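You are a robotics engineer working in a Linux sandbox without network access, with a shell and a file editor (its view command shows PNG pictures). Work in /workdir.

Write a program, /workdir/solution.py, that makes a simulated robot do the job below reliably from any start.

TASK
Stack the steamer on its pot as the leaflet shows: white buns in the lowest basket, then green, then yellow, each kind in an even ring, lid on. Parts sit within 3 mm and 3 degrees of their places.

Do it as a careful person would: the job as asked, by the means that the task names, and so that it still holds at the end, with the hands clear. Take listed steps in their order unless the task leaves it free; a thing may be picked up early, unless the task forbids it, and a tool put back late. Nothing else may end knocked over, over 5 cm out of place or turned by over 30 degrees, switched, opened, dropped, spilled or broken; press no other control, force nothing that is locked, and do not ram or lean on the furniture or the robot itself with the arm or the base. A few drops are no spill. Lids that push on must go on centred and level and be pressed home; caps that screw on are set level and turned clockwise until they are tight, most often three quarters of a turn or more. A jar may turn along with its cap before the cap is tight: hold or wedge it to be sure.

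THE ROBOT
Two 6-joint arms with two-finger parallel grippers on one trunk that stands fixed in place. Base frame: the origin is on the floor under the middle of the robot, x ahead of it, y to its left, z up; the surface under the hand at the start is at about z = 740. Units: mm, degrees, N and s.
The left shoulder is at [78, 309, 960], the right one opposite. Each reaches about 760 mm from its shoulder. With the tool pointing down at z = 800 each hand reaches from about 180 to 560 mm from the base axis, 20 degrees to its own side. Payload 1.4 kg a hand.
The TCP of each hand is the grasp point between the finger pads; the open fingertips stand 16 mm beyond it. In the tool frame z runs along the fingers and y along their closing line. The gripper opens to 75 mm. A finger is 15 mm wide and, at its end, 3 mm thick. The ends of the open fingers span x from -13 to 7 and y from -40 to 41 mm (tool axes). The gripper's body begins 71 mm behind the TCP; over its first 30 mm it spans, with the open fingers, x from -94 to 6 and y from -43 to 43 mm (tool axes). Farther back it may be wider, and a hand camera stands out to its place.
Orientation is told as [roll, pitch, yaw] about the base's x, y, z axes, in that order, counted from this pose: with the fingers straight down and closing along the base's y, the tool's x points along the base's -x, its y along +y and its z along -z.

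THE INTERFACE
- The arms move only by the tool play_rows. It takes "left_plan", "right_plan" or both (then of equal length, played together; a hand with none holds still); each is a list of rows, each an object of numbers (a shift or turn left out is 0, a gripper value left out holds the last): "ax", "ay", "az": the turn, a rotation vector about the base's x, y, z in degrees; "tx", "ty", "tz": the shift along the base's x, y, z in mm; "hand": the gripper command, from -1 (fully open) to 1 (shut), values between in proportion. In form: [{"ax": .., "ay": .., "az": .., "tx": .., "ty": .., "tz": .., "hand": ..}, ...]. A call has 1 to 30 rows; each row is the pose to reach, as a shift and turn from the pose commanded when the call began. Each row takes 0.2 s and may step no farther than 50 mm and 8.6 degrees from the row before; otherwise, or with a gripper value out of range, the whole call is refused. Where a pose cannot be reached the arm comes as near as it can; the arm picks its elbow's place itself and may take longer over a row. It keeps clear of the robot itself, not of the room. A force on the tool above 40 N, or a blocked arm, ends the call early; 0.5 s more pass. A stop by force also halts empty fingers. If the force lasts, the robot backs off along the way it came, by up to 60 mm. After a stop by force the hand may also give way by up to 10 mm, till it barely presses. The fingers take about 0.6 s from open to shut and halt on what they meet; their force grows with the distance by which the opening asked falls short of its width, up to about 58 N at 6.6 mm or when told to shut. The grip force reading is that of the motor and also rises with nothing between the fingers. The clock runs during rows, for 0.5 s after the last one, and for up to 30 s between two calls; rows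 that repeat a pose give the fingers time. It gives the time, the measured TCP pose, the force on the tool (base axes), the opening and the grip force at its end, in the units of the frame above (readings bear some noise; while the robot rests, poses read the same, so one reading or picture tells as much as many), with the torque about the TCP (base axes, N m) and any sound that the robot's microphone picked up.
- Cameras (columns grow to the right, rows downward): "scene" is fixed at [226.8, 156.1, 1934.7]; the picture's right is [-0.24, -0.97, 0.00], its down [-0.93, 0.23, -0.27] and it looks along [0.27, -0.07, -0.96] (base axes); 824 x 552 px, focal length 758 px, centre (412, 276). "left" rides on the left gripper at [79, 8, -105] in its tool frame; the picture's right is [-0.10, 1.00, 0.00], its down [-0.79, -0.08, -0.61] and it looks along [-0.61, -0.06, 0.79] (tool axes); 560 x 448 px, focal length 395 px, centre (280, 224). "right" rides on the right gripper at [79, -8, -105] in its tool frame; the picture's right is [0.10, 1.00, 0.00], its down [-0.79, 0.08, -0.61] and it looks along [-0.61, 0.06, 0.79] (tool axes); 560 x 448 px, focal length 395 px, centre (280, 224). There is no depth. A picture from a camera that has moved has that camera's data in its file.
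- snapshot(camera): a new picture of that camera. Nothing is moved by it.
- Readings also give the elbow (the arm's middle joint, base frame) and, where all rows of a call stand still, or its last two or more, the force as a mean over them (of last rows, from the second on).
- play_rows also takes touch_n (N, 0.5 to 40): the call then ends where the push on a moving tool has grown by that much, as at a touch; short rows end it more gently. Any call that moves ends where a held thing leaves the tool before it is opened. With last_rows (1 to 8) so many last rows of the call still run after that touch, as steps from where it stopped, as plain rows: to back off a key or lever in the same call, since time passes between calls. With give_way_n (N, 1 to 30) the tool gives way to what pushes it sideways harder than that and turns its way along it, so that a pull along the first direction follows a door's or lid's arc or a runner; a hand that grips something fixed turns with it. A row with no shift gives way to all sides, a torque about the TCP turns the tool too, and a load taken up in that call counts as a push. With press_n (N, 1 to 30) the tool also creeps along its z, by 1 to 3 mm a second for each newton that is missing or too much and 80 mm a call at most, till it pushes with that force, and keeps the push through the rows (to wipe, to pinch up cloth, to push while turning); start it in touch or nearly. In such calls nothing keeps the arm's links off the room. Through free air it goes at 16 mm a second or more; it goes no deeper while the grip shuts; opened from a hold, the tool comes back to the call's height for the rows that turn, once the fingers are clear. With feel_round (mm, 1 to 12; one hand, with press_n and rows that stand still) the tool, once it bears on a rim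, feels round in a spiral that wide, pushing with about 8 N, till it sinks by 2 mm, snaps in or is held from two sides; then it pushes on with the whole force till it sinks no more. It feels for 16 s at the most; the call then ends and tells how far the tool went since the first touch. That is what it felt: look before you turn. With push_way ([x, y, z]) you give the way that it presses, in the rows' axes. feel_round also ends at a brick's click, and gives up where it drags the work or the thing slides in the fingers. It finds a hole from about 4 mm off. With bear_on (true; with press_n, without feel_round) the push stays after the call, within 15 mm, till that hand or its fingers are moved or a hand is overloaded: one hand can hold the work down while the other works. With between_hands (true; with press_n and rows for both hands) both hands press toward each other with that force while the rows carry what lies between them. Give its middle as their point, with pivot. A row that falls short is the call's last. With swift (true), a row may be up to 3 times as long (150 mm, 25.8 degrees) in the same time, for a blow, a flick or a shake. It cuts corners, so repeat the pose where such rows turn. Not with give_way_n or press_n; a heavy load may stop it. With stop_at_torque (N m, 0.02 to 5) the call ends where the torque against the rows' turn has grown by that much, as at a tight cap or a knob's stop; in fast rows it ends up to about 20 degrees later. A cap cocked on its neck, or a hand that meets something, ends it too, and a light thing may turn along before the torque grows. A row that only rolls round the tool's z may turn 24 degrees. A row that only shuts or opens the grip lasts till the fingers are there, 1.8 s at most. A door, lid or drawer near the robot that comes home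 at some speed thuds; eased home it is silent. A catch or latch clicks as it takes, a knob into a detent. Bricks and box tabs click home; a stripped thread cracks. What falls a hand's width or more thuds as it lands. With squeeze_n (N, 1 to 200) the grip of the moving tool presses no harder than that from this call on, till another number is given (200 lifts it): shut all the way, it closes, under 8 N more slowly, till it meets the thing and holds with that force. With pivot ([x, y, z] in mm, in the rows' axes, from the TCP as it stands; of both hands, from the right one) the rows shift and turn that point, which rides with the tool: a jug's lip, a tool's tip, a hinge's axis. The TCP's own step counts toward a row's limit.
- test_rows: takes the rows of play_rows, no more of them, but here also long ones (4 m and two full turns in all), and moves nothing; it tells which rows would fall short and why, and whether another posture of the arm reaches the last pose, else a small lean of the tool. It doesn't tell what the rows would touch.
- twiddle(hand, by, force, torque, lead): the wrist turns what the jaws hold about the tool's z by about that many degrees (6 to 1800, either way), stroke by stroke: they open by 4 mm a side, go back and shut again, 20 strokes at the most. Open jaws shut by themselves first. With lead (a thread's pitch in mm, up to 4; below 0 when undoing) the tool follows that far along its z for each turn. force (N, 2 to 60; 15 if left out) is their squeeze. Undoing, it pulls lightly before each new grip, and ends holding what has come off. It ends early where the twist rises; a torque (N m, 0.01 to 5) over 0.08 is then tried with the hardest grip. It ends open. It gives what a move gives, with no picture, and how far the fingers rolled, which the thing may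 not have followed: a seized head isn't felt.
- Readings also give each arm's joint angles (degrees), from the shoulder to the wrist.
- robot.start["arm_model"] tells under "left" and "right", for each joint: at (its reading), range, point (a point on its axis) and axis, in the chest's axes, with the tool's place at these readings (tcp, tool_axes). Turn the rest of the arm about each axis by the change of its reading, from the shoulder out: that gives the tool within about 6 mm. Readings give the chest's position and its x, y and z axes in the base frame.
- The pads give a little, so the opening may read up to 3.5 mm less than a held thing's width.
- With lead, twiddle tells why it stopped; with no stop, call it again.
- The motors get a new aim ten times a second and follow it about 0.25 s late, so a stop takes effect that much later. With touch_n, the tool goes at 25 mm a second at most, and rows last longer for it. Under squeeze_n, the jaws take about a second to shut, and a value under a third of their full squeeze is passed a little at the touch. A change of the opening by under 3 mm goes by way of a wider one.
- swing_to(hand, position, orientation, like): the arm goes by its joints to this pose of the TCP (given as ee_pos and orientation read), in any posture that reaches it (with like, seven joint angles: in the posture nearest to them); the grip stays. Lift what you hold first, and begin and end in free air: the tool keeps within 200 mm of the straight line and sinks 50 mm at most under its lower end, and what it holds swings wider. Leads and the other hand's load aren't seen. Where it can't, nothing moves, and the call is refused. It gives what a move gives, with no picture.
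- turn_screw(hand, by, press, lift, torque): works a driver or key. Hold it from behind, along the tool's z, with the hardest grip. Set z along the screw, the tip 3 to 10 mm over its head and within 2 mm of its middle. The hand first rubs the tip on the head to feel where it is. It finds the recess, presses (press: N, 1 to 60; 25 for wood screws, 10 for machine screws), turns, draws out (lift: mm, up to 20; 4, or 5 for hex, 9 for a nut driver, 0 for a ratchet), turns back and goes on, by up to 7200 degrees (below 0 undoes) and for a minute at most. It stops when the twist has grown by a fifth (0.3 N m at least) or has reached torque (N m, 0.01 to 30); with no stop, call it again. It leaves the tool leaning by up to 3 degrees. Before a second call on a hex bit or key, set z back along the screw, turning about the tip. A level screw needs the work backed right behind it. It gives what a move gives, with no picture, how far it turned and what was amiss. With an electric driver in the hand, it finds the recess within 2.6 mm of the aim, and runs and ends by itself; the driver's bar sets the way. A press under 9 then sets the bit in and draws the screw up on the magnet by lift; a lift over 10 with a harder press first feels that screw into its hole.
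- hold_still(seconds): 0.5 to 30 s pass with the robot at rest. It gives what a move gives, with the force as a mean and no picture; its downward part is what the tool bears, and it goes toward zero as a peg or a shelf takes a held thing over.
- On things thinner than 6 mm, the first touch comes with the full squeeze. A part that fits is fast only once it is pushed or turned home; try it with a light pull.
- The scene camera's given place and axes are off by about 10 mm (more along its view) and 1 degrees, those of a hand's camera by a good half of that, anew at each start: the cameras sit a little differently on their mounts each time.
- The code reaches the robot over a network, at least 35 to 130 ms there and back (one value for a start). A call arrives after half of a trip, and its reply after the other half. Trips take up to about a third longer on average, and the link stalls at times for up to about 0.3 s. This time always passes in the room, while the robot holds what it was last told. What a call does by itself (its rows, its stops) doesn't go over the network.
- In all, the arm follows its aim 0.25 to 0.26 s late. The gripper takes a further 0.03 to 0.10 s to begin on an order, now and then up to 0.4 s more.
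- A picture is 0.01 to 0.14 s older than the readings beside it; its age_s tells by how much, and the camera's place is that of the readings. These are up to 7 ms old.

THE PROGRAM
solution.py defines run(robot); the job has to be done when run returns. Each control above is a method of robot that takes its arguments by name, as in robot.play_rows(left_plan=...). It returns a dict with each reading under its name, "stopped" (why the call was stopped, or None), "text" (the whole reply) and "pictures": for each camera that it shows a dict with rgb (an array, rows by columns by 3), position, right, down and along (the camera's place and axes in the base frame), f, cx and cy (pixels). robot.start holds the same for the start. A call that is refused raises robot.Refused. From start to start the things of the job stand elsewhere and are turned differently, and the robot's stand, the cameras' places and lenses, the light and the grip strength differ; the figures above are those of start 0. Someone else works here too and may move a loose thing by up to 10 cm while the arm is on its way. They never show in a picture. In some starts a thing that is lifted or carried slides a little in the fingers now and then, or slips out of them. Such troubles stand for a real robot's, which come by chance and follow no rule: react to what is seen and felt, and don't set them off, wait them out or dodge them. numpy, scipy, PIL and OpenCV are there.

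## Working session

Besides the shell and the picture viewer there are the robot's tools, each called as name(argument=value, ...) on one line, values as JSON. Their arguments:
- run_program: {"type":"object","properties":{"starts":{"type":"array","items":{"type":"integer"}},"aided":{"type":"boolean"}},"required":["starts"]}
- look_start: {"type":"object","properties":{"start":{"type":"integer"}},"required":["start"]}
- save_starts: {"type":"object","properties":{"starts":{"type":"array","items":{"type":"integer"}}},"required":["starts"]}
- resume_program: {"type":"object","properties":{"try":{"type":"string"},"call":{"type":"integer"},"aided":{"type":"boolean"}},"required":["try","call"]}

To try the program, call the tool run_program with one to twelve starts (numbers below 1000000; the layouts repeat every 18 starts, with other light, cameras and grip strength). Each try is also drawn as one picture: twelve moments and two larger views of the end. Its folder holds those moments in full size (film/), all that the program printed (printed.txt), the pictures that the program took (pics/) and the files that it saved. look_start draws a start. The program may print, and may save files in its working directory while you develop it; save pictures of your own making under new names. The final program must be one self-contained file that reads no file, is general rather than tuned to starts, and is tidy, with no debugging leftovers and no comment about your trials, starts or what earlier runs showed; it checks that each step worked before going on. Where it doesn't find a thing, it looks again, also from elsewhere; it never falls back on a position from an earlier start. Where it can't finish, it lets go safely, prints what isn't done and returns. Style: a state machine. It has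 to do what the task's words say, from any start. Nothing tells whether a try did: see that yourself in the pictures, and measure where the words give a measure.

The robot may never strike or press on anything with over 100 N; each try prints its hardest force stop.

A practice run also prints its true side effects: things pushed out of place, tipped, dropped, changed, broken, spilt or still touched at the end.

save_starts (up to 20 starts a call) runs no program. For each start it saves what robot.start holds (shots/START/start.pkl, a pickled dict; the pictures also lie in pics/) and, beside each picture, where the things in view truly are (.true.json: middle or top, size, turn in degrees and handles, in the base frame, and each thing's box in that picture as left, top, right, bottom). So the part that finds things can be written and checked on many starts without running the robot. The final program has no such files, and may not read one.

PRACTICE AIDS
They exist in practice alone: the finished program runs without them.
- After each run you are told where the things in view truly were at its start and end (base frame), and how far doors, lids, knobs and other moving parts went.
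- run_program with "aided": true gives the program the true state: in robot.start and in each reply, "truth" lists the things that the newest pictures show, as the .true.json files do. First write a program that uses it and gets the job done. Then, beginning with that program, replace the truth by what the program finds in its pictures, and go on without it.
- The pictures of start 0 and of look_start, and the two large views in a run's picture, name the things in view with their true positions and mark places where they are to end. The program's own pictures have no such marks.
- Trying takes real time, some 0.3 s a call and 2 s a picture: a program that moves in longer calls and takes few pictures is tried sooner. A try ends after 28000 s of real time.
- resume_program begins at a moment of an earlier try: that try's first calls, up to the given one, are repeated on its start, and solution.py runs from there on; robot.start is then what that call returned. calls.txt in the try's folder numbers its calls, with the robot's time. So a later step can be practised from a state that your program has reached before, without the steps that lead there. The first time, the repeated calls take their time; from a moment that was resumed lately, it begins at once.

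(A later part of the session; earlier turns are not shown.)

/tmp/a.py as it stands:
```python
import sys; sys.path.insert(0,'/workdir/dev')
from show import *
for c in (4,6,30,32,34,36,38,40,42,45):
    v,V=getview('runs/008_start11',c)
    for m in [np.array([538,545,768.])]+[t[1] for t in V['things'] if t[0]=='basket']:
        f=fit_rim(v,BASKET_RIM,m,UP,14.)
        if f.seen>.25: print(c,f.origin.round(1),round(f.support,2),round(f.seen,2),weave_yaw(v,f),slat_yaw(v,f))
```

```bash
cd /workdir; ls; ls dev dev/src runs; wc -l dev/src/*; cat dev/src/a_head.py dev/src/b_vision.py
```

```text
dev
pics
runs
shots
solution.py
start0
dev:
all0.png
all1.png
all2.png
build.py
c1.py
cam.py
col.py
contacts.py
det.pkl
e1.py
e2.py
e3.py
e4.py
emod.py
emod2.py
fing.py
fing2.py
jl.py
jl2.py
jl3.py
joints.py
kin.py
l1.py
leaf0.png
lib.py
log.sh
m.png
meas.py
mont.py
obs.pkl
p2.png
p3.png
p5.png
p7.png
part.sh
pnp.pkl
pnp.py
rect.py
replay.py
seatlog.py
show.py
src
src_011
t1.py
t10.py
t11.py
t12.py
t13.py
t2.py
t3.py
t4.py
t5.py
t6.py
t7.py
t8.py
t9.py
x_lid.py
xlib.py

dev/src:
a_head.py
b_vision.py
c_parts.py
d_arm.py
e_hand.py
f_world.py
g_plan.py
h_job.py
z_dev.py

runs:
002_start6
003_start0
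004_start8
005_start0
006_start0
006_start11
006_start4
007_start11
008_start11
009_start11
010_start11
011_start11
011_start4
011_start6
012_start7
012_start8
013_start19
013_start20
013_start26
   106 dev/src/a_head.py
   329 dev/src/b_vision.py
   204 dev/src/c_parts.py
   168 dev/src/d_arm.py
   223 dev/src/e_hand.py
   355 dev/src/f_world.py
   158 dev/src/g_plan.py
   492 dev/src/h_job.py
    52 dev/src/z_dev.py
  2087 total
"""Stacks a bamboo steamer on its pot and fills it as its leaflet shows.

The arms' readings are some degrees off, so every picture of a known part
refines a model of each arm's error, and every grasp and set-down is aimed
from a picture taken just before it. Units: mm, degrees, N.
"""
from contextlib import contextmanager, suppress
from itertools import islice

import cv2
import numpy as np
from scipy.spatial.transform import Rotation

UP = np.array([0.0, 0.0, 1.0])
TOOL_DOWN = np.diag([-1.0, 1.0, -1.0])
HANDS = ("left", "right")

# The parts. Outlines are (radius, height) pairs.
TABLE_Z = 740.0
TRAY_FLOOR = 4.0
POT_HEIGHT, POT_RIM = 75.0, (63.5, 81.0)
BASKET_HEIGHT, BASKET_RIM = 54.0, (64.0, 70.0)
BUN_OUTLINE = np.array([(11.1, 0), (13.8, 1.5), (15.6, 4), (16.6, 7), (16.8, 10), (16.1, 13.5),
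                        (14.5, 17), (11.9, 20.6), (8.6, 23.8), (3.3, 28.7)], float)
DUMPLING_OUTLINE = np.array([(13, 0), (14.5, 2), (15.4, 7), (15.4, 25), (3, 30)], float)
OUTLINES = {"white": BUN_OUTLINE, "green": BUN_OUTLINE, "yellow": DUMPLING_OUTLINE}
BUN_MIDDLE = 13.0
TRAY_SIDE, TRAY_HEIGHT = 300.0, 12.0
FOOT, BASKET_DEPTH, BEVEL = 7.0, 43.0, 0.8
LID_EDGE, LID_BAR, LID_HEIGHT = 24.0, 45.5, 51.0
WEAVE_DEPTH, WEAVE_PERIOD, WEAVE_ANGLE = 2.0, 25.75, 45.0
POT_HANDLE_DROP, POT_HANDLE_TUBE = 17.2, 4.2
POT_HANDLE = dict(start=80.0, reach=107.8, half=27.9, corner=14.2)
WAISTS = {"white": 10.0, "green": 10.0, "yellow": 15.0}
RIMS = {"pot": POT_RIM, "basket": BASKET_RIM, "lid": BASKET_RIM}
MIDDLES = {"pot": POT_HEIGHT, "basket": BASKET_HEIGHT, "lid": LID_EDGE, **dict.fromkeys(OUTLINES, BUN_MIDDLE)}

# The leaflet: each basket's kind of bun, their number and their ring's radius.
LAYERS = (("white", 5, 38.2), ("green", 5, 38.2), ("yellow", 4, 34.8))

# The robot. A finger's edge is (x, thickness, z) in the tool's frame.
FINGER_EDGE = np.array([(6.1, 21.5, -45.8), (5.7, 7.5, -11.2), (6.0, 2.4, 16.1), (4.8, 0, 16),
                        (-7.9, 0, 15.8), (-45, 1.6, -29.1)])
PADS = np.array([-2.0, 0.0, 7.0])
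LINK_MASSES = (1.2, 1.0, 0.5, 0.9)
ELBOW_RANGE = (6.0, 140.0)
TRUNK_FRONT, TRUNK_SIDE = 70.0, 170.0


# ---------------------------------------------------------------- geometry

def turn(rotvec):
    """Matrix of a rotation vector in degrees."""
    return Rotation.from_rotvec(rotvec, degrees=True).as_matrix()


def about(axis, degrees):
    """Matrices of turns about the x, y or z axis."""
    a = np.radians(degrees)
    i, j = (axis + 1) % 3, (axis + 2) % 3
    matrix = np.zeros(np.shape(a) + (3, 3))
    matrix[..., axis, axis] = 1
    matrix[..., i, i] = matrix[..., j, j] = np.cos(a)
    matrix[..., j, i], matrix[..., i, j] = np.sin(a), -np.sin(a)
    return matrix


def apply(matrices, vectors):
    return (matrices @ np.asarray(vectors)[..., None])[..., 0]


def rotvec_of(matrix):
    return Rotation.from_matrix(matrix).as_rotvec(degrees=True)


def tool_axes(yaw, lean, roll=0.0):
    """Tool orientation whose fingers lean from the vertical toward the heading yaw."""
    return about(2, yaw) @ about(1, -lean) @ about(0, roll) @ TOOL_DOWN


def tilt_to(axis):
    """The least turn that takes the vertical to an axis."""
    across = np.cross(UP, axis)
    return turn(np.degrees(np.arctan2(np.linalg.norm(across), axis[2])) * unit(across + 1e-12))


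def unit(v):
    return v / np.linalg.norm(v, axis=-1, keepdims=True)


def heading(degrees):
    a = np.radians(degrees)
    return np.stack([np.cos(a), np.sin(a), np.zeros_like(a)], -1)


def bearing(v):
    return float(np.degrees(np.arctan2(v[1], v[0])))


def wrap(angle, period=360.0):
    return (angle + period / 2) % period - period / 2


def ramp(x, low, high):
    return np.clip((x - low) / (high - low), 0.0, 1.0)


# ---------------------------------------------------------------- pictures

def log_colours(rgb):
    """Brightness, red over green and green over blue, as logarithms."""
    log = np.log(cv2.GaussianBlur(rgb, (0, 0), 0.9) + 8.0)
    return np.dstack([log[..., 1], log[..., 0] - log[..., 1], log[..., 1] - log[..., 2]])


def table_grey(colours):
    """The commonest light neutral colour, which is the table's."""
    light, red, yellow = colours[::3, ::3].reshape(-1, 3).T
    neutral = (light > 4.45) & (abs(red) < 0.2) & (abs(yellow) < 0.2) & (red - yellow > -0.12)
    if neutral.sum() < 300:
        return np.array([5.0, 0.0, 0.05], np.float32)
    return np.median(np.c_[light, red, yellow][neutral], axis=0)


class View:
    """One picture with the pose of its camera."""

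    def __init__(self, picture, grey=None):
        self.rgb = np.asarray(picture["rgb"], np.float32)
        self.f = picture["f"]
        self.centre = np.array([picture["cx"], picture["cy"]]) - 0.5
        self.position = np.array(picture["position"], float)
        axes = np.c_[picture["right"], picture["down"], picture["along"]]
        self.axes = Rotation.from_matrix(axes).as_matrix()
        colours = log_colours(self.rgb)
        self.grey = table_grey(colours) if grey is None else grey
        self.colours = colours - self.grey
        self.light = np.ascontiguousarray(self.colours[..., 0])
        self.free = np.pad(np.ones(np.subtract(self.light.shape, 6), np.float32), 3)
        self._likeness = {}

    def project(self, points):
        local = (points - self.position) @ self.axes
        return local[..., :2] / np.maximum(local[..., 2:], 1.0) * self.f + self.centre

    def rays(self, pixels):
        flat = (pixels - self.centre) / self.f
        return unit(np.concatenate([flat, np.ones_like(flat[..., :1])], -1) @ self.axes.T)

    def on_plane(self, pixels, z):
        rays = self.rays(pixels)
        return self.position + rays * (z - self.position[2]) / np.minimum(rays[..., 2:], -1e-3)

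    @staticmethod
    def sample(image, pixels):
        pixels = np.atleast_2d(pixels).astype(np.float32)
        grid = pixels.reshape(pixels.shape[0], -1, 2)
        values = cv2.remap(image, grid[..., 0], grid[..., 1], cv2.INTER_LINEAR)
        return values.reshape(pixels.shape[:-1] + image.shape[2:])

    def _hull(self, points):
        pixels = np.clip(np.rint(self.project(points)), -20000, 20000).astype(np.int32)
        return cv2.fillConvexPoly(np.zeros_like(self.free), cv2.convexHull(pixels), 1.0)

    def hide(self, *hulls):
        """Leaves out of all fits what the hulls of these sets of points cover."""
        self.free = self.free * (1 - cv2.dilate(np.max([self._hull(points) for points in hulls], 0), np.ones((7, 7))))

    def keep(self, points):
        self.free = self.free * self._hull(points)

    def sees(self, points):
        """Which points fall on a part of the picture that the hand does not hide."""
        return self.sample(self.free, self.project(points)) > 0.99

    def likeness(self, kind):
        """How much each pixel looks like this kind of thing, from 0 to 1."""
        if kind not in self._likeness:
            light, red, yellow = np.moveaxis(self.colours, -1, 0)
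            if kind == "green":
                like = np.minimum(ramp(yellow, 0.15, 0.38), ramp(-red, 0.02, 0.14))
            elif kind == "yellow":
                off_bamboo = yellow - 1.9 * red
                dough = ramp(off_bamboo, 0.08, 0.26) * ramp(red, -0.06, 0.0) * ramp(yellow, 0.2, 0.34)
                like = np.maximum(dough, ramp(-off_bamboo, 0.08, 0.18) * ramp(red, 0.14, 0.22))
            else:
                neutral = ramp(red, -0.16, -0.04) * ramp(-red - yellow, -0.42, -0.24) * ramp(light, -1.0, -0.6)
                like = neutral * (0.3 + 0.7 * ramp(red + yellow + 0.12 * light, -0.04, 0.14))
            self._likeness[kind] = like.astype(np.float32)
        return self._likeness[kind]


STEP = 0.5


def scan_lines(pixels, normals, reach):
    offsets = np.arange(-round(reach / STEP), round(reach / STEP) + 1) * STEP
    return offsets, pixels[:, None] + offsets[None, :, None] * normals[:, None]


def slope(profiles, sigma=1.0):
    """Smoothed derivative of sampled lines, per pixel."""
    x = np.arange(-6, 7) * STEP
    kernel = x * np.exp(-x * x / (2 * sigma * sigma))
    kernel /= (kernel * x).sum()
    return cv2.filter2D(profiles, -1, kernel[None].astype(np.float32), borderType=cv2.BORDER_REPLICATE)


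def strongest(offsets, response, reach):
    """Offset and height of the best peak on each line; nearer peaks are preferred."""
    weighted = response * np.exp(-0.5 * (offsets / reach) ** 2) * (abs(offsets) <= reach)
    peak = (response[:, 1:-1] >= response[:, :-2]) & (response[:, 1:-1] >= response[:, 2:])
    index = np.argmax(weighted[:, 1:-1] * peak, axis=1) + 1
    rows = np.arange(len(response))
    before, at, after = (response[rows, index + k] for k in (-1, 0, 1))
    shift = np.clip(0.5 * (before - after) / np.minimum(before - 2 * at + after, -1e-9), -1, 1)
    found = peak[rows, index - 1] & (abs(offsets[index]) <= reach)
    return offsets[index] + shift * STEP, at * found


def colour_edge(view, pixels, normals, reach, polarity=0):
    """The strongest colour step along each normal; polarity 1 wants it to get brighter."""
    offsets, lines = scan_lines(pixels, normals, reach + 3)
    rgb = view.sample(view.rgb, lines)
    change = slope(rgb, 0.9)
    size = np.linalg.norm(change, axis=2) / (np.linalg.norm(rgb, axis=2).mean(1, keepdims=True) + 40)
    size = size * (np.reshape(polarity, (-1, 1)) * change.sum(2) >= 0)
    found, strength = strongest(offsets, size, reach)
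    clear = view.sample(view.free, pixels + found[:, None] * normals) > 0.99
    return found, ramp(strength, 0.004, 0.02) * clear


class Fit:
    """Where a round part stands in a picture, and how well its edges were found."""

    def __init__(self, origin, axis):
        self.origin = np.array(origin, float)
        self.axis = np.array(axis, float)
        self.information = np.zeros((6, 6))
        self.support = 0.0
        self.seen = 0.0


def fit_edges(view, fit, contour, search, reaches, shift_sd, tilt_sd):
    """Moves a fit till its contour lies on the edges that search finds near it."""
    start, prior = fit.origin.copy(), 1 / np.r_[np.broadcast_to(shift_sd, 3), [np.radians(tilt_sd)] * 3] ** 2
    tilted = np.zeros(3)
    for reach in reaches:
        points, outward = contour(fit)
        pixels = view.project(points)
        local = (points - view.position) @ view.axes
        normals = unit((outward @ view.axes)[:, :2])
        pull = np.c_[normals, -(normals * local[:, :2]).sum(1) / local[:, 2]] * view.f / local[:, 2:]
        pull = pull @ view.axes.T
        jacobian = np.c_[pull, np.cross(points - fit.origin, pull)]
        offsets, quality = search(pixels, normals, reach)
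        state = np.r_[fit.origin - start, tilted]
        step = np.zeros(6)
        for scale in np.geomspace(max(reach / 2, 1.0), max(reach / 5, 0.7), 4):
            weight = quality / (1 + ((offsets - jacobian @ step) / scale) ** 2) ** 2
            information = jacobian.T @ (jacobian * weight[:, None]) / (4 * scale ** 2)
            gradient = jacobian.T @ (weight * offsets) / (4 * scale ** 2) - prior * state
            step = np.linalg.solve(information + np.diag(prior), gradient)
        fit.origin = fit.origin + step[:3]
        fit.axis = turn(np.degrees(step[3:])) @ fit.axis
        tilted += step[3:]
    visible = view.sample(view.free, pixels) > 0.99
    agree = quality * (abs(offsets - jacobian @ step) < 1.3)
    fit.information, fit.seen = information, visible.mean()
    fit.support = agree.sum() / max(visible.sum(), 1)
    return fit


# ---------------------------------------------------------------- buns

def bun_contour(view, kind, fit, count=56):
    """Points on a bun's outline as the camera sees it, with their outward normals."""
    outline = OUTLINES[kind]
    sight = fit.origin - view.position
    distance = np.linalg.norm(sight)
    sight = sight / distance
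    across = unit(np.cross(sight, view.axes[:, 1]))
    angles = np.linspace(0, 2 * np.pi, count, endpoint=False)[:, None]
    outward = unit(np.cos(angles) * across + np.sin(angles) * np.cross(sight, across) - sight * 16 / distance)
    up = outward @ fit.axis
    radial = unit(outward - up[:, None] * fit.axis + 1e-9)
    extent = np.outer((outward * radial).sum(1), outline[:, 0]) + np.outer(up, outline[:, 1])
    radius, height = outline[np.argmax(extent, axis=1)].T
    return fit.origin + radial * radius[:, None] + np.outer(height - BUN_MIDDLE, fit.axis), outward


def fit_bun(view, kind, middle, axis=UP, shift_sd=25.0, tilt_sd=0.01, reaches=None):
    like = view.likeness(kind)

    def search(pixels, normals, reach):
        offsets, lines = scan_lines(pixels, normals, reach + 3)
        found, strength = strongest(offsets, -slope(view.sample(like, lines), 1.4), reach)
        edge = pixels + found[:, None] * normals
        quality = ramp(strength, 0.012, 0.04) * (view.sample(view.free, edge) > 0.99)
        if reach > 3:
            return found, quality
        finer, sharp = colour_edge(view, edge, normals, 1.5)
        return found + finer * (sharp > 0.5), quality

    size = 17 * view.f / np.linalg.norm(middle - view.position)
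    reaches = reaches or (max(0.4 * size, 5), max(0.25 * size, 4), max(0.12 * size, 3.5), 3, 3)
    return fit_edges(view, Fit(middle, axis), lambda fit: bun_contour(view, kind, fit), search,
                     reaches, shift_sd, tilt_sd)


def bun_spots(view, kind, z, stride=3):
    """Bun-sized blobs of a kind's colour whose middles would lie at height z, best first."""
    rows, columns = view.free.shape
    pixels = np.stack(np.meshgrid(np.arange(0, columns, stride), np.arange(0, rows, stride)), -1).astype(float)
    points = view.on_plane(pixels, z)
    depth = (points - view.position) @ view.axes[:, 2]
    size = np.clip(17 * view.f / np.maximum(depth, 1), 4, 90)
    sums = cv2.integral(np.dstack([view.likeness(kind) * view.free, view.free]))

    def mean(offset, half):
        low, high = (np.clip(np.rint(pixels + (offset + side * half) * size[..., None] + 0.5).astype(int),
                             0, [columns, rows]) for side in (-1, 1))
        total = (sums[high[..., 1], high[..., 0]] + sums[low[..., 1], low[..., 0]]
                 - sums[low[..., 1], high[..., 0]] - sums[high[..., 1], low[..., 0]])
        return total[..., 0] / np.maximum(total[..., 1], 1e-3), total[..., 1] / (2 * half * size) ** 2

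    inside, shown = mean(np.zeros(2), 0.62)
    around = np.sort([mean(1.45 * way[:2], 0.2)[0] for way in heading(np.arange(0, 360, 30.0))], axis=0)
    score = (inside - 0.5 * around[8] - 0.5 * around.mean(0)) * ramp(shown, 0.4, 0.9)
    score = (score * (inside > 0.45) * (size > 4.5)).astype(np.float32)
    spots = []
    while len(spots) < 10 and score.max() > 0.09:
        at = np.unravel_index(np.argmax(score), score.shape)
        spots.append(points[at])
        score[np.linalg.norm(pixels - pixels[at], axis=-1) < 1.3 * size[at]] = 0
    return spots


def has_colour(view, kind, fit):
    """Whether the inside of a fitted outline has the kind's colours."""
    edge = view.project(bun_contour(view, kind, fit, 24)[0])
    middle = edge.mean(0)
    pixels = np.concatenate([middle + share * (edge - middle) for share in (0.25, 0.45, 0.65, 0.8)])
    pixels = pixels[view.sample(view.free, pixels) > 0.99]
    if len(pixels) < 20:
        return False
    light, red, yellow = view.sample(view.colours, pixels).T
    like = view.sample(view.likeness(kind), pixels)
    if kind == "white":
        return np.median(like) > 0.55 and np.percentile(light, 80) > -0.1
    if kind == "yellow":
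        return like.mean() > 0.55 and (yellow - 1.9 * red > 0.15).mean() > 0.1
    return like.mean() > 0.7


def find_buns(view, kind, z, wanted, expected, slack=0.2, least_seen=0.55):
    """Fits of all buns of a kind that stand about height z; the expected places are tried first."""
    fits = []
    for spot in filter(wanted, [spot for spot in expected if view.sees(spot[None]).all()]
                       + bun_spots(view, kind, z + BUN_MIDDLE)):
        if any(np.linalg.norm((spot - other.origin)[:2]) < 14 for other in fits):
            continue
        fit = fit_bun(view, kind, spot)
        if fit.support < 0.55 and fit.seen > least_seen:
            fit = fit_bun(view, kind, view.on_plane(view.project(fit.origin), spot[2]))
        nearness = np.linalg.norm(fit.origin - view.position) / np.linalg.norm(spot - view.position)
        if (fit.seen > least_seen and fit.support > 0.55 and abs(nearness - 1) < slack and has_colour(view, kind, fit)
                and all(np.linalg.norm(fit.origin - other.origin) > 20 for other in fits)):
            fits.append(fit)
    return fits


# ---------------------------------------------------------------- rims

def circle(view, fit, radius, height=0.0, count=72):
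    """Points on a circle about a fit's axis, with the normals of its picture."""
    first = unit(np.cross(fit.axis, [0.3, 1.0, 0.0]))
    angles = np.linspace(0, 2 * np.pi, count, endpoint=False)[:, None]
    radial = np.cos(angles) * first + np.sin(angles) * np.cross(fit.axis, first)
    points = fit.origin + radius * radial + height * fit.axis
    outward = unit(np.cross(np.cross(fit.axis, radial), points - view.position))
    return points, outward * np.sign(((points - fit.origin - height * fit.axis) * outward).sum(1, keepdims=True))


def fit_rim(view, radii, middle, axis=UP, reach=10.0, shift_sd=20.0, tilt_sd=4.0):
    """Fits a flat light ring: roughly by both its edges at once, then by each of them."""
    fit = Fit(middle, axis)

    def band(pixels, normals, reach):
        width = ((view.project(circle(view, fit, radii[1])[0]) - pixels) * normals).sum(1)
        offsets, lines = scan_lines(pixels, normals, reach + 3)
        beyond = lines + (width[:, None] * normals)[:, None]
        rise = np.tanh(slope(view.sample(view.light, lines), 1.2) / 0.06)
        fall = np.tanh(np.linalg.norm(slope(view.sample(view.colours, beyond), 1.2), axis=2) / 0.06)
        found, strength = strongest(offsets, (rise + 0.6 * fall) * view.sample(view.free, lines), reach)
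        return found, ramp(strength, 0.4, 1.1)

    fit_edges(view, fit, lambda fit: circle(view, fit, radii[0]), band,
              (reach, reach, max(reach / 2, 4), 4), shift_sd, tilt_sd)
    return fit_rim_edges(view, radii, fit, (2.5, 2, 2), shift_sd, tilt_sd)


def fit_rim_edges(view, radii, fit, reaches, shift_sd, tilt_sd):
    def both(fit):
        return [np.concatenate(pair) for pair in zip(*(circle(view, fit, radius) for radius in radii))]

    def edges(pixels, normals, reach):
        return colour_edge(view, pixels, normals, reach, np.arange(len(pixels)) < len(pixels) // 2)

    return fit_edges(view, fit, both, edges, reaches, shift_sd, tilt_sd)


def rim_spots(view, radii, z, around, span, cell=2.5):
    """Yields the places within span of a point where such a ring may lie at height z, best first."""
    steps = np.arange(-span - 95, span + 95, cell)
    points = np.stack(np.broadcast_arrays(around[0] + steps[None], around[1] + steps[:, None], z), -1)
    pixels = view.project(points)
    light = cv2.GaussianBlur(view.sample(view.light, pixels), (0, 0), 0.7)
    free = cv2.erode(view.sample(view.free, pixels), np.ones((5, 5)))
    slopes = np.stack(np.gradient(light)[::-1])
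    slopes *= free / (np.hypot(*slopes) + 0.04)
    grid = np.stack(np.meshgrid(*[np.arange(-38, 39) * cell] * 2))
    radius = np.hypot(*grid) + 1e-6
    score = np.zeros_like(light)
    for scale in (0.9, 0.95, 1.0, 1.05, 1.1):
        ring = sum(sign * np.exp(-0.5 * ((radius - r * scale) / 2.0) ** 2) for sign, r in zip((1, -0.7), radii))
        kernel = (grid / radius * ring / abs(ring).sum()).astype(np.float32)
        score = np.maximum(score, sum(cv2.filter2D(slopes[k], -1, kernel[k], borderType=cv2.BORDER_CONSTANT)
                                      for k in (0, 1)))
    score[np.linalg.norm(points[..., :2] - around[:2], axis=-1) > span] = 0
    while score.max() > 0.06:
        at = np.unravel_index(np.argmax(score), score.shape)
        yield points[at]
        score[np.linalg.norm(points - points[at], axis=-1) < 14] = 0
```

```bash
cd /workdir; cat dev/src/c_parts.py dev/src/d_arm.py
```

```text
# ---------------------------------------------------------------- fingers, handles and slats

def fit_shape(view, shape, start, spread, reaches, polarity=1):
    """Fits numbers that give edge pixels and their normals; returns them with the share of edges found."""
    values, nudges = np.array(start, float), np.eye(len(start)) * 1e-2
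    prior = 1 / np.square(spread)
    for reach in reaches:
        pixels, normals = shape(values)
        jacobian = np.stack([((shape(values + nudge)[0] - pixels) * normals).sum(1) for nudge in nudges], 1) / 1e-2
        offsets, quality = colour_edge(view, pixels, normals, reach, polarity)
        step = np.zeros(len(values))
        for scale in np.geomspace(max(reach / 2, 1.0), max(reach / 5, 0.6), 4):
            weight = quality / (1 + ((offsets - jacobian @ step) / scale) ** 2) ** 2 / (2 * scale ** 2)
            step = np.linalg.solve(jacobian.T @ (jacobian * weight[:, None]) + np.diag(prior),
                                   jacobian.T @ (weight * offsets) - prior * (values - start))
        values = values + step
    return values, float(np.mean(quality * (abs(offsets - jacobian @ step) < 1.3)))


def along(corners, counts):
    """Points spread over the sides of an open polygon, with each side's direction."""
    shares = [np.arange(1, count + 1)[:, None] / (count + 1) for count in counts]
    sides = np.diff(corners, axis=0)
    points = np.vstack([corner + share * side for corner, share, side in zip(corners, shares, sides)])
    return points, np.repeat(unit(sides), counts, axis=0)


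def finger_edges(width):
    halves = [along(FINGER_EDGE * [1, side, 1] + [0, side * width / 2, 0], (10, 8, 2, 4, 8)) for side in (1, -1)]
    return np.vstack([halves[0][0], halves[1][0]]), np.vstack([halves[0][1], -halves[1][1]])


def fit_mount(view, width):
    """A camera's true place and axes on its hand, from a view posed in the tool's frame."""
    points, directions = finger_edges(width)

    def shape(values):
        moved = [view.project(p @ turn(values[3:]).T + values[:3]) for p in (points, points + 0.01 * directions)]
        return moved[0], unit(moved[1] - moved[0])[:, ::-1] * [-1, 1]

    normals, light = shape(np.zeros(6))[1], view.light
    wide, deep = np.arange(-18, 18.1, 0.9), np.arange(-15, 15.1, 2.5)
    shifts = np.stack(np.meshgrid(wide, wide, deep), -1).reshape(-1, 3) @ view.axes.T
    pixels = view.project(points + shifts[:, None])
    contrast = np.tanh(2 * (view.sample(light, pixels + 3 * normals) - view.sample(light, pixels - 3 * normals)))
    start = np.r_[shifts[np.argmax(contrast.sum(1))], 0, 0, 0]
    values, support = fit_shape(view, shape, start, (5, 5, 5, 0.4, 0.4, 0.4), (7, 4, 3, 2, 2))
    return (view.position - values[:3]) @ turn(values[3:]), turn(values[3:]).T @ view.axes, support


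def hand_hulls(width):
    """Convex sets of tool points that cover what a hand's camera sees of the hand."""
    waist = [(6, 7.5, -11), (6, 0, -11), (-30, 0, -11)]
    root = [(6, 22, -46), (6, 0, -46), (-45, 0, -29), (-45, 12, -35), (6, 26, -75), (6, 0, -75)]
    fingers = [np.vstack([part, waist]) * [1, side, 1] + [0, side * width / 2, 0]
               for part in (FINGER_EDGE[2:5], root) for side in (1, -1)]
    body = np.array([(x, y, z) for x, z in ((-62, -32), (-62, -85), (6, -85)) for y in (-90, 90)], float)
    return fingers + [body]


def tube_edges(view, points, directions, radius):
    """Both edges of a tube in the picture, with their outward normals."""
    outward = unit(np.cross(directions, points - view.position))
    points, outward = np.vstack([points, points]), np.vstack([outward, -outward])
    pixels = view.project(points + radius * outward)
    return pixels, unit(view.project(points + (radius + 0.1) * outward) - pixels)


def tube_contrast(view, points, directions, radius):
    """How much darker than its surroundings a tube is just inside both its edges, up to 1."""
    pixels, normals = tube_edges(view, points, directions, radius)
    outside, inside = (view.sample(view.light, pixels + side * normals) for side in (2.0, -2.0))
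    return np.tanh((outside - inside) / 0.12).reshape(2, -1).min(0)


def bow(start, reach, half, corner):
    """The middle line of a U-shaped handle that reaches along x, with its directions."""
    bends = np.arange(15, 90, 15.0)
    points = np.vstack([np.linspace([start, half, 0], [reach - corner, half, 0], 6),
                        [reach - corner, half - corner, 0] + corner * heading(90 - bends),
                        np.linspace([reach, half - corner, 0], [reach, 0, 0], 4)[:-1]])
    ways = heading(-np.r_[np.zeros(6), bends, np.full(3, 90.0)])
    return [np.vstack([v, v * [1, -1, 1]]) for v in (points, ways)]


def pot_yaw(view, fit):
    """Heading of the line through the pot's handles, or None where they do not show."""
    line, directions = (np.vstack([v, v * [-1, -1, 1]]) for v in bow(**POT_HANDLE))

    def placed(yaw):
        points = fit.origin + line @ about(2, yaw).T - POT_HANDLE_DROP * UP
        over_rim = view.on_plane(view.project(points), fit.origin[2]) - fit.origin
        shown = view.sees(points) & (np.linalg.norm(over_rim, axis=1) > POT_RIM[1] + 5)
        return points, directions @ about(2, yaw).T, shown

    def outlined(yaw):
        points, ways, shown = placed(yaw)
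        return (tube_contrast(view, points, ways, POT_HANDLE_TUBE) * shown).sum()

    yaw = max(np.arange(0, 180, 1.0), key=outlined)
    shown = placed(yaw)[2]
    if outlined(yaw) < 6.0 or shown.sum() < 20:
        return None

    def shape(values):
        points, ways, _ = placed(values[0])
        return tube_edges(view, points[shown], ways[shown], values[1])

    values, support = fit_shape(view, shape, (yaw, POT_HANDLE_TUBE), (2.0, 0.2), (3, 2, 2))
    return values[0] if support > 0.5 else None


def pattern(view, fit, depth, shows):
    """Places on a disc that lies some depth under a rim, and the fine detail of their colours.

    shows picks places, given a function that tells how far from the axis their sight lines pass a height.
    """
    steps = np.arange(-56, 56.1, 0.8)
    grid = np.stack(np.broadcast_arrays(steps[None], steps[:, None], -depth), -1)
    level = tilt_to(fit.axis)
    points, eye = fit.origin + grid @ level.T, (view.position - fit.origin) @ level

    def passing(height):
        return np.linalg.norm((grid + (eye - grid) * (height + depth) / (eye[2] + depth))[..., :2], axis=-1)

    shown = view.sees(points) & shows(passing)
    values = view.sample(view.colours, view.project(points)) * shown[..., None]
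    smooth, weight = (cv2.GaussianBlur(image.astype(np.float32), (0, 0), 10) for image in (values, shown))
    return grid[shown], (values - smooth / (weight[..., None] + 1e-6))[shown].T


def across_stripes(places, detail):
    """The heading across parallel stripes, and the share of the detail that they make up."""
    def striped(yaw):
        across = places @ heading(yaw) + 60
        low, part = across.astype(int), across % 1
        sums, counts = (np.bincount(low, w * (1 - part), 122) + np.bincount(low + 1, w * part, 122)
                        for w in (detail, 1.0))
        return (sums ** 2 / (counts + 3)).sum() / (detail ** 2).sum()

    yaw = max(np.arange(0, 180, 3.0), key=striped)
    near = np.arange(-3, 3.1, 0.5)
    yaw += max(near, key=lambda step: striped(yaw + step))
    curve = np.polyfit(near / 2, [striped(yaw + step) for step in near / 2], 2)
    return yaw + float(np.clip(-curve[1] / (2 * min(curve[0], -1e-9)), -1, 1)), curve[2]


def slat_yaw(view, fit):
    """Heading across a basket's slats, or None where they do not show."""
    places, (light, _, _) = pattern(view, fit, BASKET_DEPTH,
                                    lambda passing: (passing(-BASKET_DEPTH) < 52) & (passing(0) < 60))
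    if len(places) < 3500:
        return None
    yaw, share = across_stripes(places, np.tanh(light / 0.3))
    return yaw if share > 0.6 else None


def weave_yaw(view, fit):
    """Heading across the lid's handle, from the diagonals of its weave, or None where there is no weave."""
    places, (light, _, yellow) = pattern(view, fit, WEAVE_DEPTH, lambda passing: (passing(-WEAVE_DEPTH) < 56) & (
        np.min([passing(height) for height in (0, 12, 26)], axis=0) > 26))
    if len(places) < 2000 or light.std() > 0.13:
        return None
    yaw, share = across_stripes(places, yellow)
    wave = abs(np.mean(yellow * np.exp(2j * np.pi * (places @ heading(yaw)) / WEAVE_PERIOD))) / yellow.std()
    return yaw - WEAVE_ANGLE if share > 0.3 and wave > 0.36 else None


YAW_FINDERS = {"pot": pot_yaw, "basket": slat_yaw, "lid": weave_yaw}


def fit_held(view, kind, middle, axis):
    """Fits the rim and the wall's lower edge of a basket or lid that is near the camera and partly out of view."""
    count, (inner, outer) = 120, BASKET_RIM
    # Radius, height, the side that shows (1 toward the camera, -1 away, 0 both) and the edge's polarity.
    rings = np.array([(inner, 0, 0, 1), (outer, -BEVEL, 1, -1), (outer - BEVEL / 2, -BEVEL / 2, -1, 0),
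                      (outer, FOOT + BEVEL - MIDDLES[kind], 1, 0)])

    def contour(fit):
        return [np.concatenate(parts) for parts in zip(*(circle(view, fit, *ring[:2], count) for ring in rings))]

    points, (side, polarity) = contour(Fit(middle, axis))[0], np.repeat(rings[:, 2:], count, axis=0).T
    radial = np.cross(np.cross(axis, points - middle), axis)
    facing = (unit(radial) * unit(view.position - points)).sum(1) - 0.05
    used = (facing * side >= 0) & ((points - view.position) @ view.axes[:, 2] > 20)
    return fit_edges(view, Fit(middle, axis), lambda fit: [part[used] for part in contour(fit)],
                     lambda pixels, normals, reach: colour_edge(view, pixels, normals, reach, polarity[used]),
                     (14, 10, 6, 4, 3, 2.5), (2.0, 0.7 if kind == "basket" else 2.0, 2.0), 2.0)


def find_held(view, kind, middle, axis):
    """The best fit of a held basket or lid, in the tool's frame, where it may have slid or swung in the pads."""
    first = Fit(middle, axis)
    best, chance = fit_held(view, kind, middle, axis), np.random.default_rng(0)
    for attempt in range(360):
        if best.support > np.interp(attempt, (0, 30, 60, 240), (0.9, 0.88, 0.8, 0.72)):
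            break
        base, size = [(best, 1.0), (best, 3.0), (first, 3.0 + attempt / 60)][attempt % 3]
        swung = turn(chance.normal(size=3) * size * [1.3 if kind == "lid" else 0.2, 1, 0])
        start = PADS + swung @ (base.origin - PADS) + chance.normal(size=3) * size * [0.9, 0, 0.9]
        best = max(best, fit_held(view, kind, start, swung @ base.axis), key=lambda fit: fit.support)
    return best


# ---------------------------------------------------------------- the arms

class Kinematics:
    """An arm as a swing, three pitch joints, a side joint and a roll; works on arrays of poses."""

    def __init__(self, model, chest):
        used = [0, 1, 3, 4, 5, 6]
        points = np.array(model["point"])[used] + chest
        axes = unit(np.array(model["axis"])[used])
        tool = Rotation.from_matrix(np.array(model["tool_axes"]).T).as_matrix()
        tcp = np.array(model["tcp"]) + chest
        wrist = points[4] + axes[4] * ((points[5] - points[4]) @ axes[4])
        self.base = np.r_[points[0, :2], points[1, 2]]
        self.shoulder = np.linalg.norm(points[1] - self.base)
        self.links = np.linalg.norm(np.diff(np.vstack([points[1:4], wrist]), axis=0), axis=1)
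        self.tcp = (tcp - wrist) @ tool
        angles = self.angles(tcp, tool)[0]
        swung = about(2, angles[0])
        own = [UP] + [swung[:, 1]] * 3 + [swung @ about(1, angles[1:4].sum())[:, 0], tool[:, 2]]
        travel = np.array(model["range"])[used] - np.array(model["at"])[used, None]
        self.limits = np.sort(angles[:, None] + np.sign((axes * own).sum(1))[:, None] * travel)
        self.limits += [2.0, -2.0]
        self.limits[2] = ELBOW_RANGE

    def angles(self, position, axes):
        """The joint angles for a tool pose, and the millimetres of reach that are left."""
        wrist = position - axes @ self.tcp - self.base
        swing = np.degrees(np.arctan2(wrist[..., 1], wrist[..., 0]))
        local = about(2, -swing) @ axes
        pitch = np.arctan2(local[..., 0, 2], local[..., 2, 2]) % (2 * np.pi)
        upper, fore, last = self.links
        out = np.hypot(wrist[..., 0], wrist[..., 1]) - self.shoulder - last * np.sin(pitch)
        up = wrist[..., 2] - last * np.cos(pitch)
        span = np.hypot(out, up)
        bend = np.arccos(np.clip((span ** 2 - upper ** 2 - fore ** 2) / (2 * upper * fore), -1, 1))
        lift = np.arctan2(out, up) - np.arctan2(fore * np.sin(bend), upper + fore * np.cos(bend))
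        others = [lift, bend, pitch - lift - bend, -np.arcsin(local[..., 1, 2]),
                  np.arctan2(local[..., 1, 0], local[..., 1, 1])]
        return np.stack([swing] + [np.degrees(a) for a in others], -1), upper + fore - span

    def reaches(self, positions, axes):
        angles = self.angles(positions, axes)[0]
        return ((angles > self.limits[:, 0] - 1.5) & (angles < self.limits[:, 1] + 1.5)).all(-1)

    def chain(self, angles):
        """Shoulder, elbow, forearm's end, wrist and TCP, with the tool's axes."""
        swung = about(2, angles[..., 0])
        points = [self.base + self.shoulder * swung[..., 0]]
        for k, length in enumerate(self.links):
            link = swung @ about(1, angles[..., 1:k + 2].sum(-1))
            points.append(points[-1] + length * link[..., 2])
        axes = link @ about(0, angles[..., 4]) @ about(2, angles[..., 5])
        return np.stack(points + [points[-1] + axes @ self.tcp], -2), axes

    def weights(self, angles):
        """The torques of the arm's own weight on the pitch and side joints, in N m."""
        points, axes = self.chain(angles)
        shoulder, elbow, end, wrist, _ = np.moveaxis(points, -2, 0)
        middles = [(shoulder + elbow) / 2, (elbow + end) / 2, wrist, wrist + 75 * axes[..., 2]]
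        swung = about(2, angles[..., 0])
        side = (swung @ about(1, angles[..., 1:4].sum(-1)))[..., 0]
        joints = [(shoulder, swung[..., 1]), (elbow, swung[..., 1]), (end, swung[..., 1]), (wrist, side)]
        return np.stack([sum((np.cross(middle - point, -0.0098 * mass * UP) * axis).sum(-1)
                             for middle, mass in list(zip(middles, LINK_MASSES))[k:])
                         for k, (point, axis) in enumerate(joints)], -1)


class Belief:
    """A Kalman filter over the arms' errors and the places of the things."""

    def __init__(self):
        self.mean, self.cov = np.zeros(0), np.zeros((0, 0))

    def add(self, mean, spread):
        indices = len(self.mean) + np.arange(len(mean))
        self.mean, self.cov = np.r_[self.mean, mean], np.pad(self.cov, (0, len(mean)))
        self.loosen(indices, spread)
        return indices

    def loosen(self, indices, spread):
        self.cov[indices, indices] += np.square(spread)

    def fade(self, indices, kept, spread):
        """Forgets part of what is known of errors that wander."""
        self.mean[indices] *= kept
        self.cov[indices] *= kept[:, None]
        self.cov[:, indices] *= kept
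        self.loosen(indices, spread * np.sqrt(1 - kept ** 2))

    def correct(self, indices, misfit, noise, gate=np.inf):
        """Takes in a measurement unless its surprise, which is returned, passes the gate.

        misfit maps rows of the indexed values to rows of differences that should be zero.
        """
        start = values = self.mean[indices]
        nudges = np.vstack([np.zeros(len(indices)), 1e-3 * np.eye(len(indices))])
        for _ in range(2):
            rows = misfit(values + nudges)
            slopes = (rows[1:] - rows[0]).T / 1e-3
            error = rows[0] + slopes @ (start - values)
            shared = self.cov[:, indices] @ slopes.T
            weight = np.linalg.inv(slopes @ shared[indices] + noise)
            step = -shared @ weight @ error
            values = start + step[indices]
        surprise = float(error @ weight @ error)
        if surprise < gate:
            self.mean = self.mean + step
            self.cov = self.cov - shared @ weight @ shared.T
            self.cov = (self.cov + self.cov.T) / 2
        return surprise


class ArmModel:
    """Where a tool truly is, given its joint readings and the believed errors.

    The errors are joint offsets, their wandering part, sag per N m, the mount's
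    tilt and shift, and a twist of the tool.
    """

    WANDER = np.array([0.07, 0.07, 0.09, 0.13, 0.13, 0.13])

    def __init__(self, kinematics, belief, angles):
        self.kinematics, self.belief, self.angles_seen = kinematics, belief, angles
        self.indices = belief.add(np.r_[np.zeros(12), 0.1, 0.2, 0.7, 0.7, np.zeros(8)],
                                  np.r_[2.5, 2.5, 2.5, 3.5, 2.5, 2.5, self.WANDER, 0.1, 0.15, 0.5, 0.5,
                                        0.6, 1.0, 25, 25, 25, 0.6, 0.6, 0.6])
        read = kinematics.chain(angles)[0][-1]
        belief.correct(self.indices, lambda errors: self.tool(angles, errors)[0] - read, 12.0 ** 2 * np.eye(3))

    def arrive(self, angles):
        self.belief.fade(self.indices[6:12], np.exp(-(abs(angles - self.angles_seen) + 0.3) / 15), self.WANDER)
        self.angles_seen = angles

    def doubt(self):
        self.belief.loosen(self.indices[6:12], 3 * self.WANDER)

    @staticmethod
    def _frames(errors):
        return (about(0, errors[..., 16]) @ about(1, errors[..., 17]),
                about(0, errors[..., 21]) @ about(1, errors[..., 22]) @ about(2, errors[..., 23]))

    def links(self, angles, errors=None):
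        """The true points of the chain and the true axes of the tool."""
        errors = self.belief.mean[self.indices] if errors is None else errors
        true = angles + errors[..., :6] + errors[..., 6:12]
        true[..., 1:5] += errors[..., 12:16] * self.kinematics.weights(angles)
        points, axes = self.kinematics.chain(true)
        (tilt, twist), base = self._frames(errors), self.kinematics.base
        return base + (points - base) @ np.swapaxes(tilt, -1, -2) + errors[..., None, 18:21], tilt @ axes @ twist

    def tool(self, angles, errors=None):
        points, axes = self.links(angles, errors)
        return points[..., -1, :], axes

    def solve(self, position, axes):
        """The readings at which the tool truly has a pose, and the room left to reach and joint limits."""
        errors, kinematics = self.belief.mean[self.indices], self.kinematics
        tilt, twist = self._frames(errors)
        true, spare = kinematics.angles(kinematics.base + (position - errors[18:21] - kinematics.base) @ tilt,
                                        tilt.T @ axes @ twist.T)
        sagged = true - errors[:6] - errors[6:12]
        angles = sagged.copy()
        for _ in range(2):
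            angles[..., 1:5] = sagged[..., 1:5] - errors[12:16] * kinematics.weights(angles)
        room = np.minimum(angles - kinematics.limits[:, 0], kinematics.limits[:, 1] - angles)
        return angles, np.minimum(spare, room.min(-1))
```

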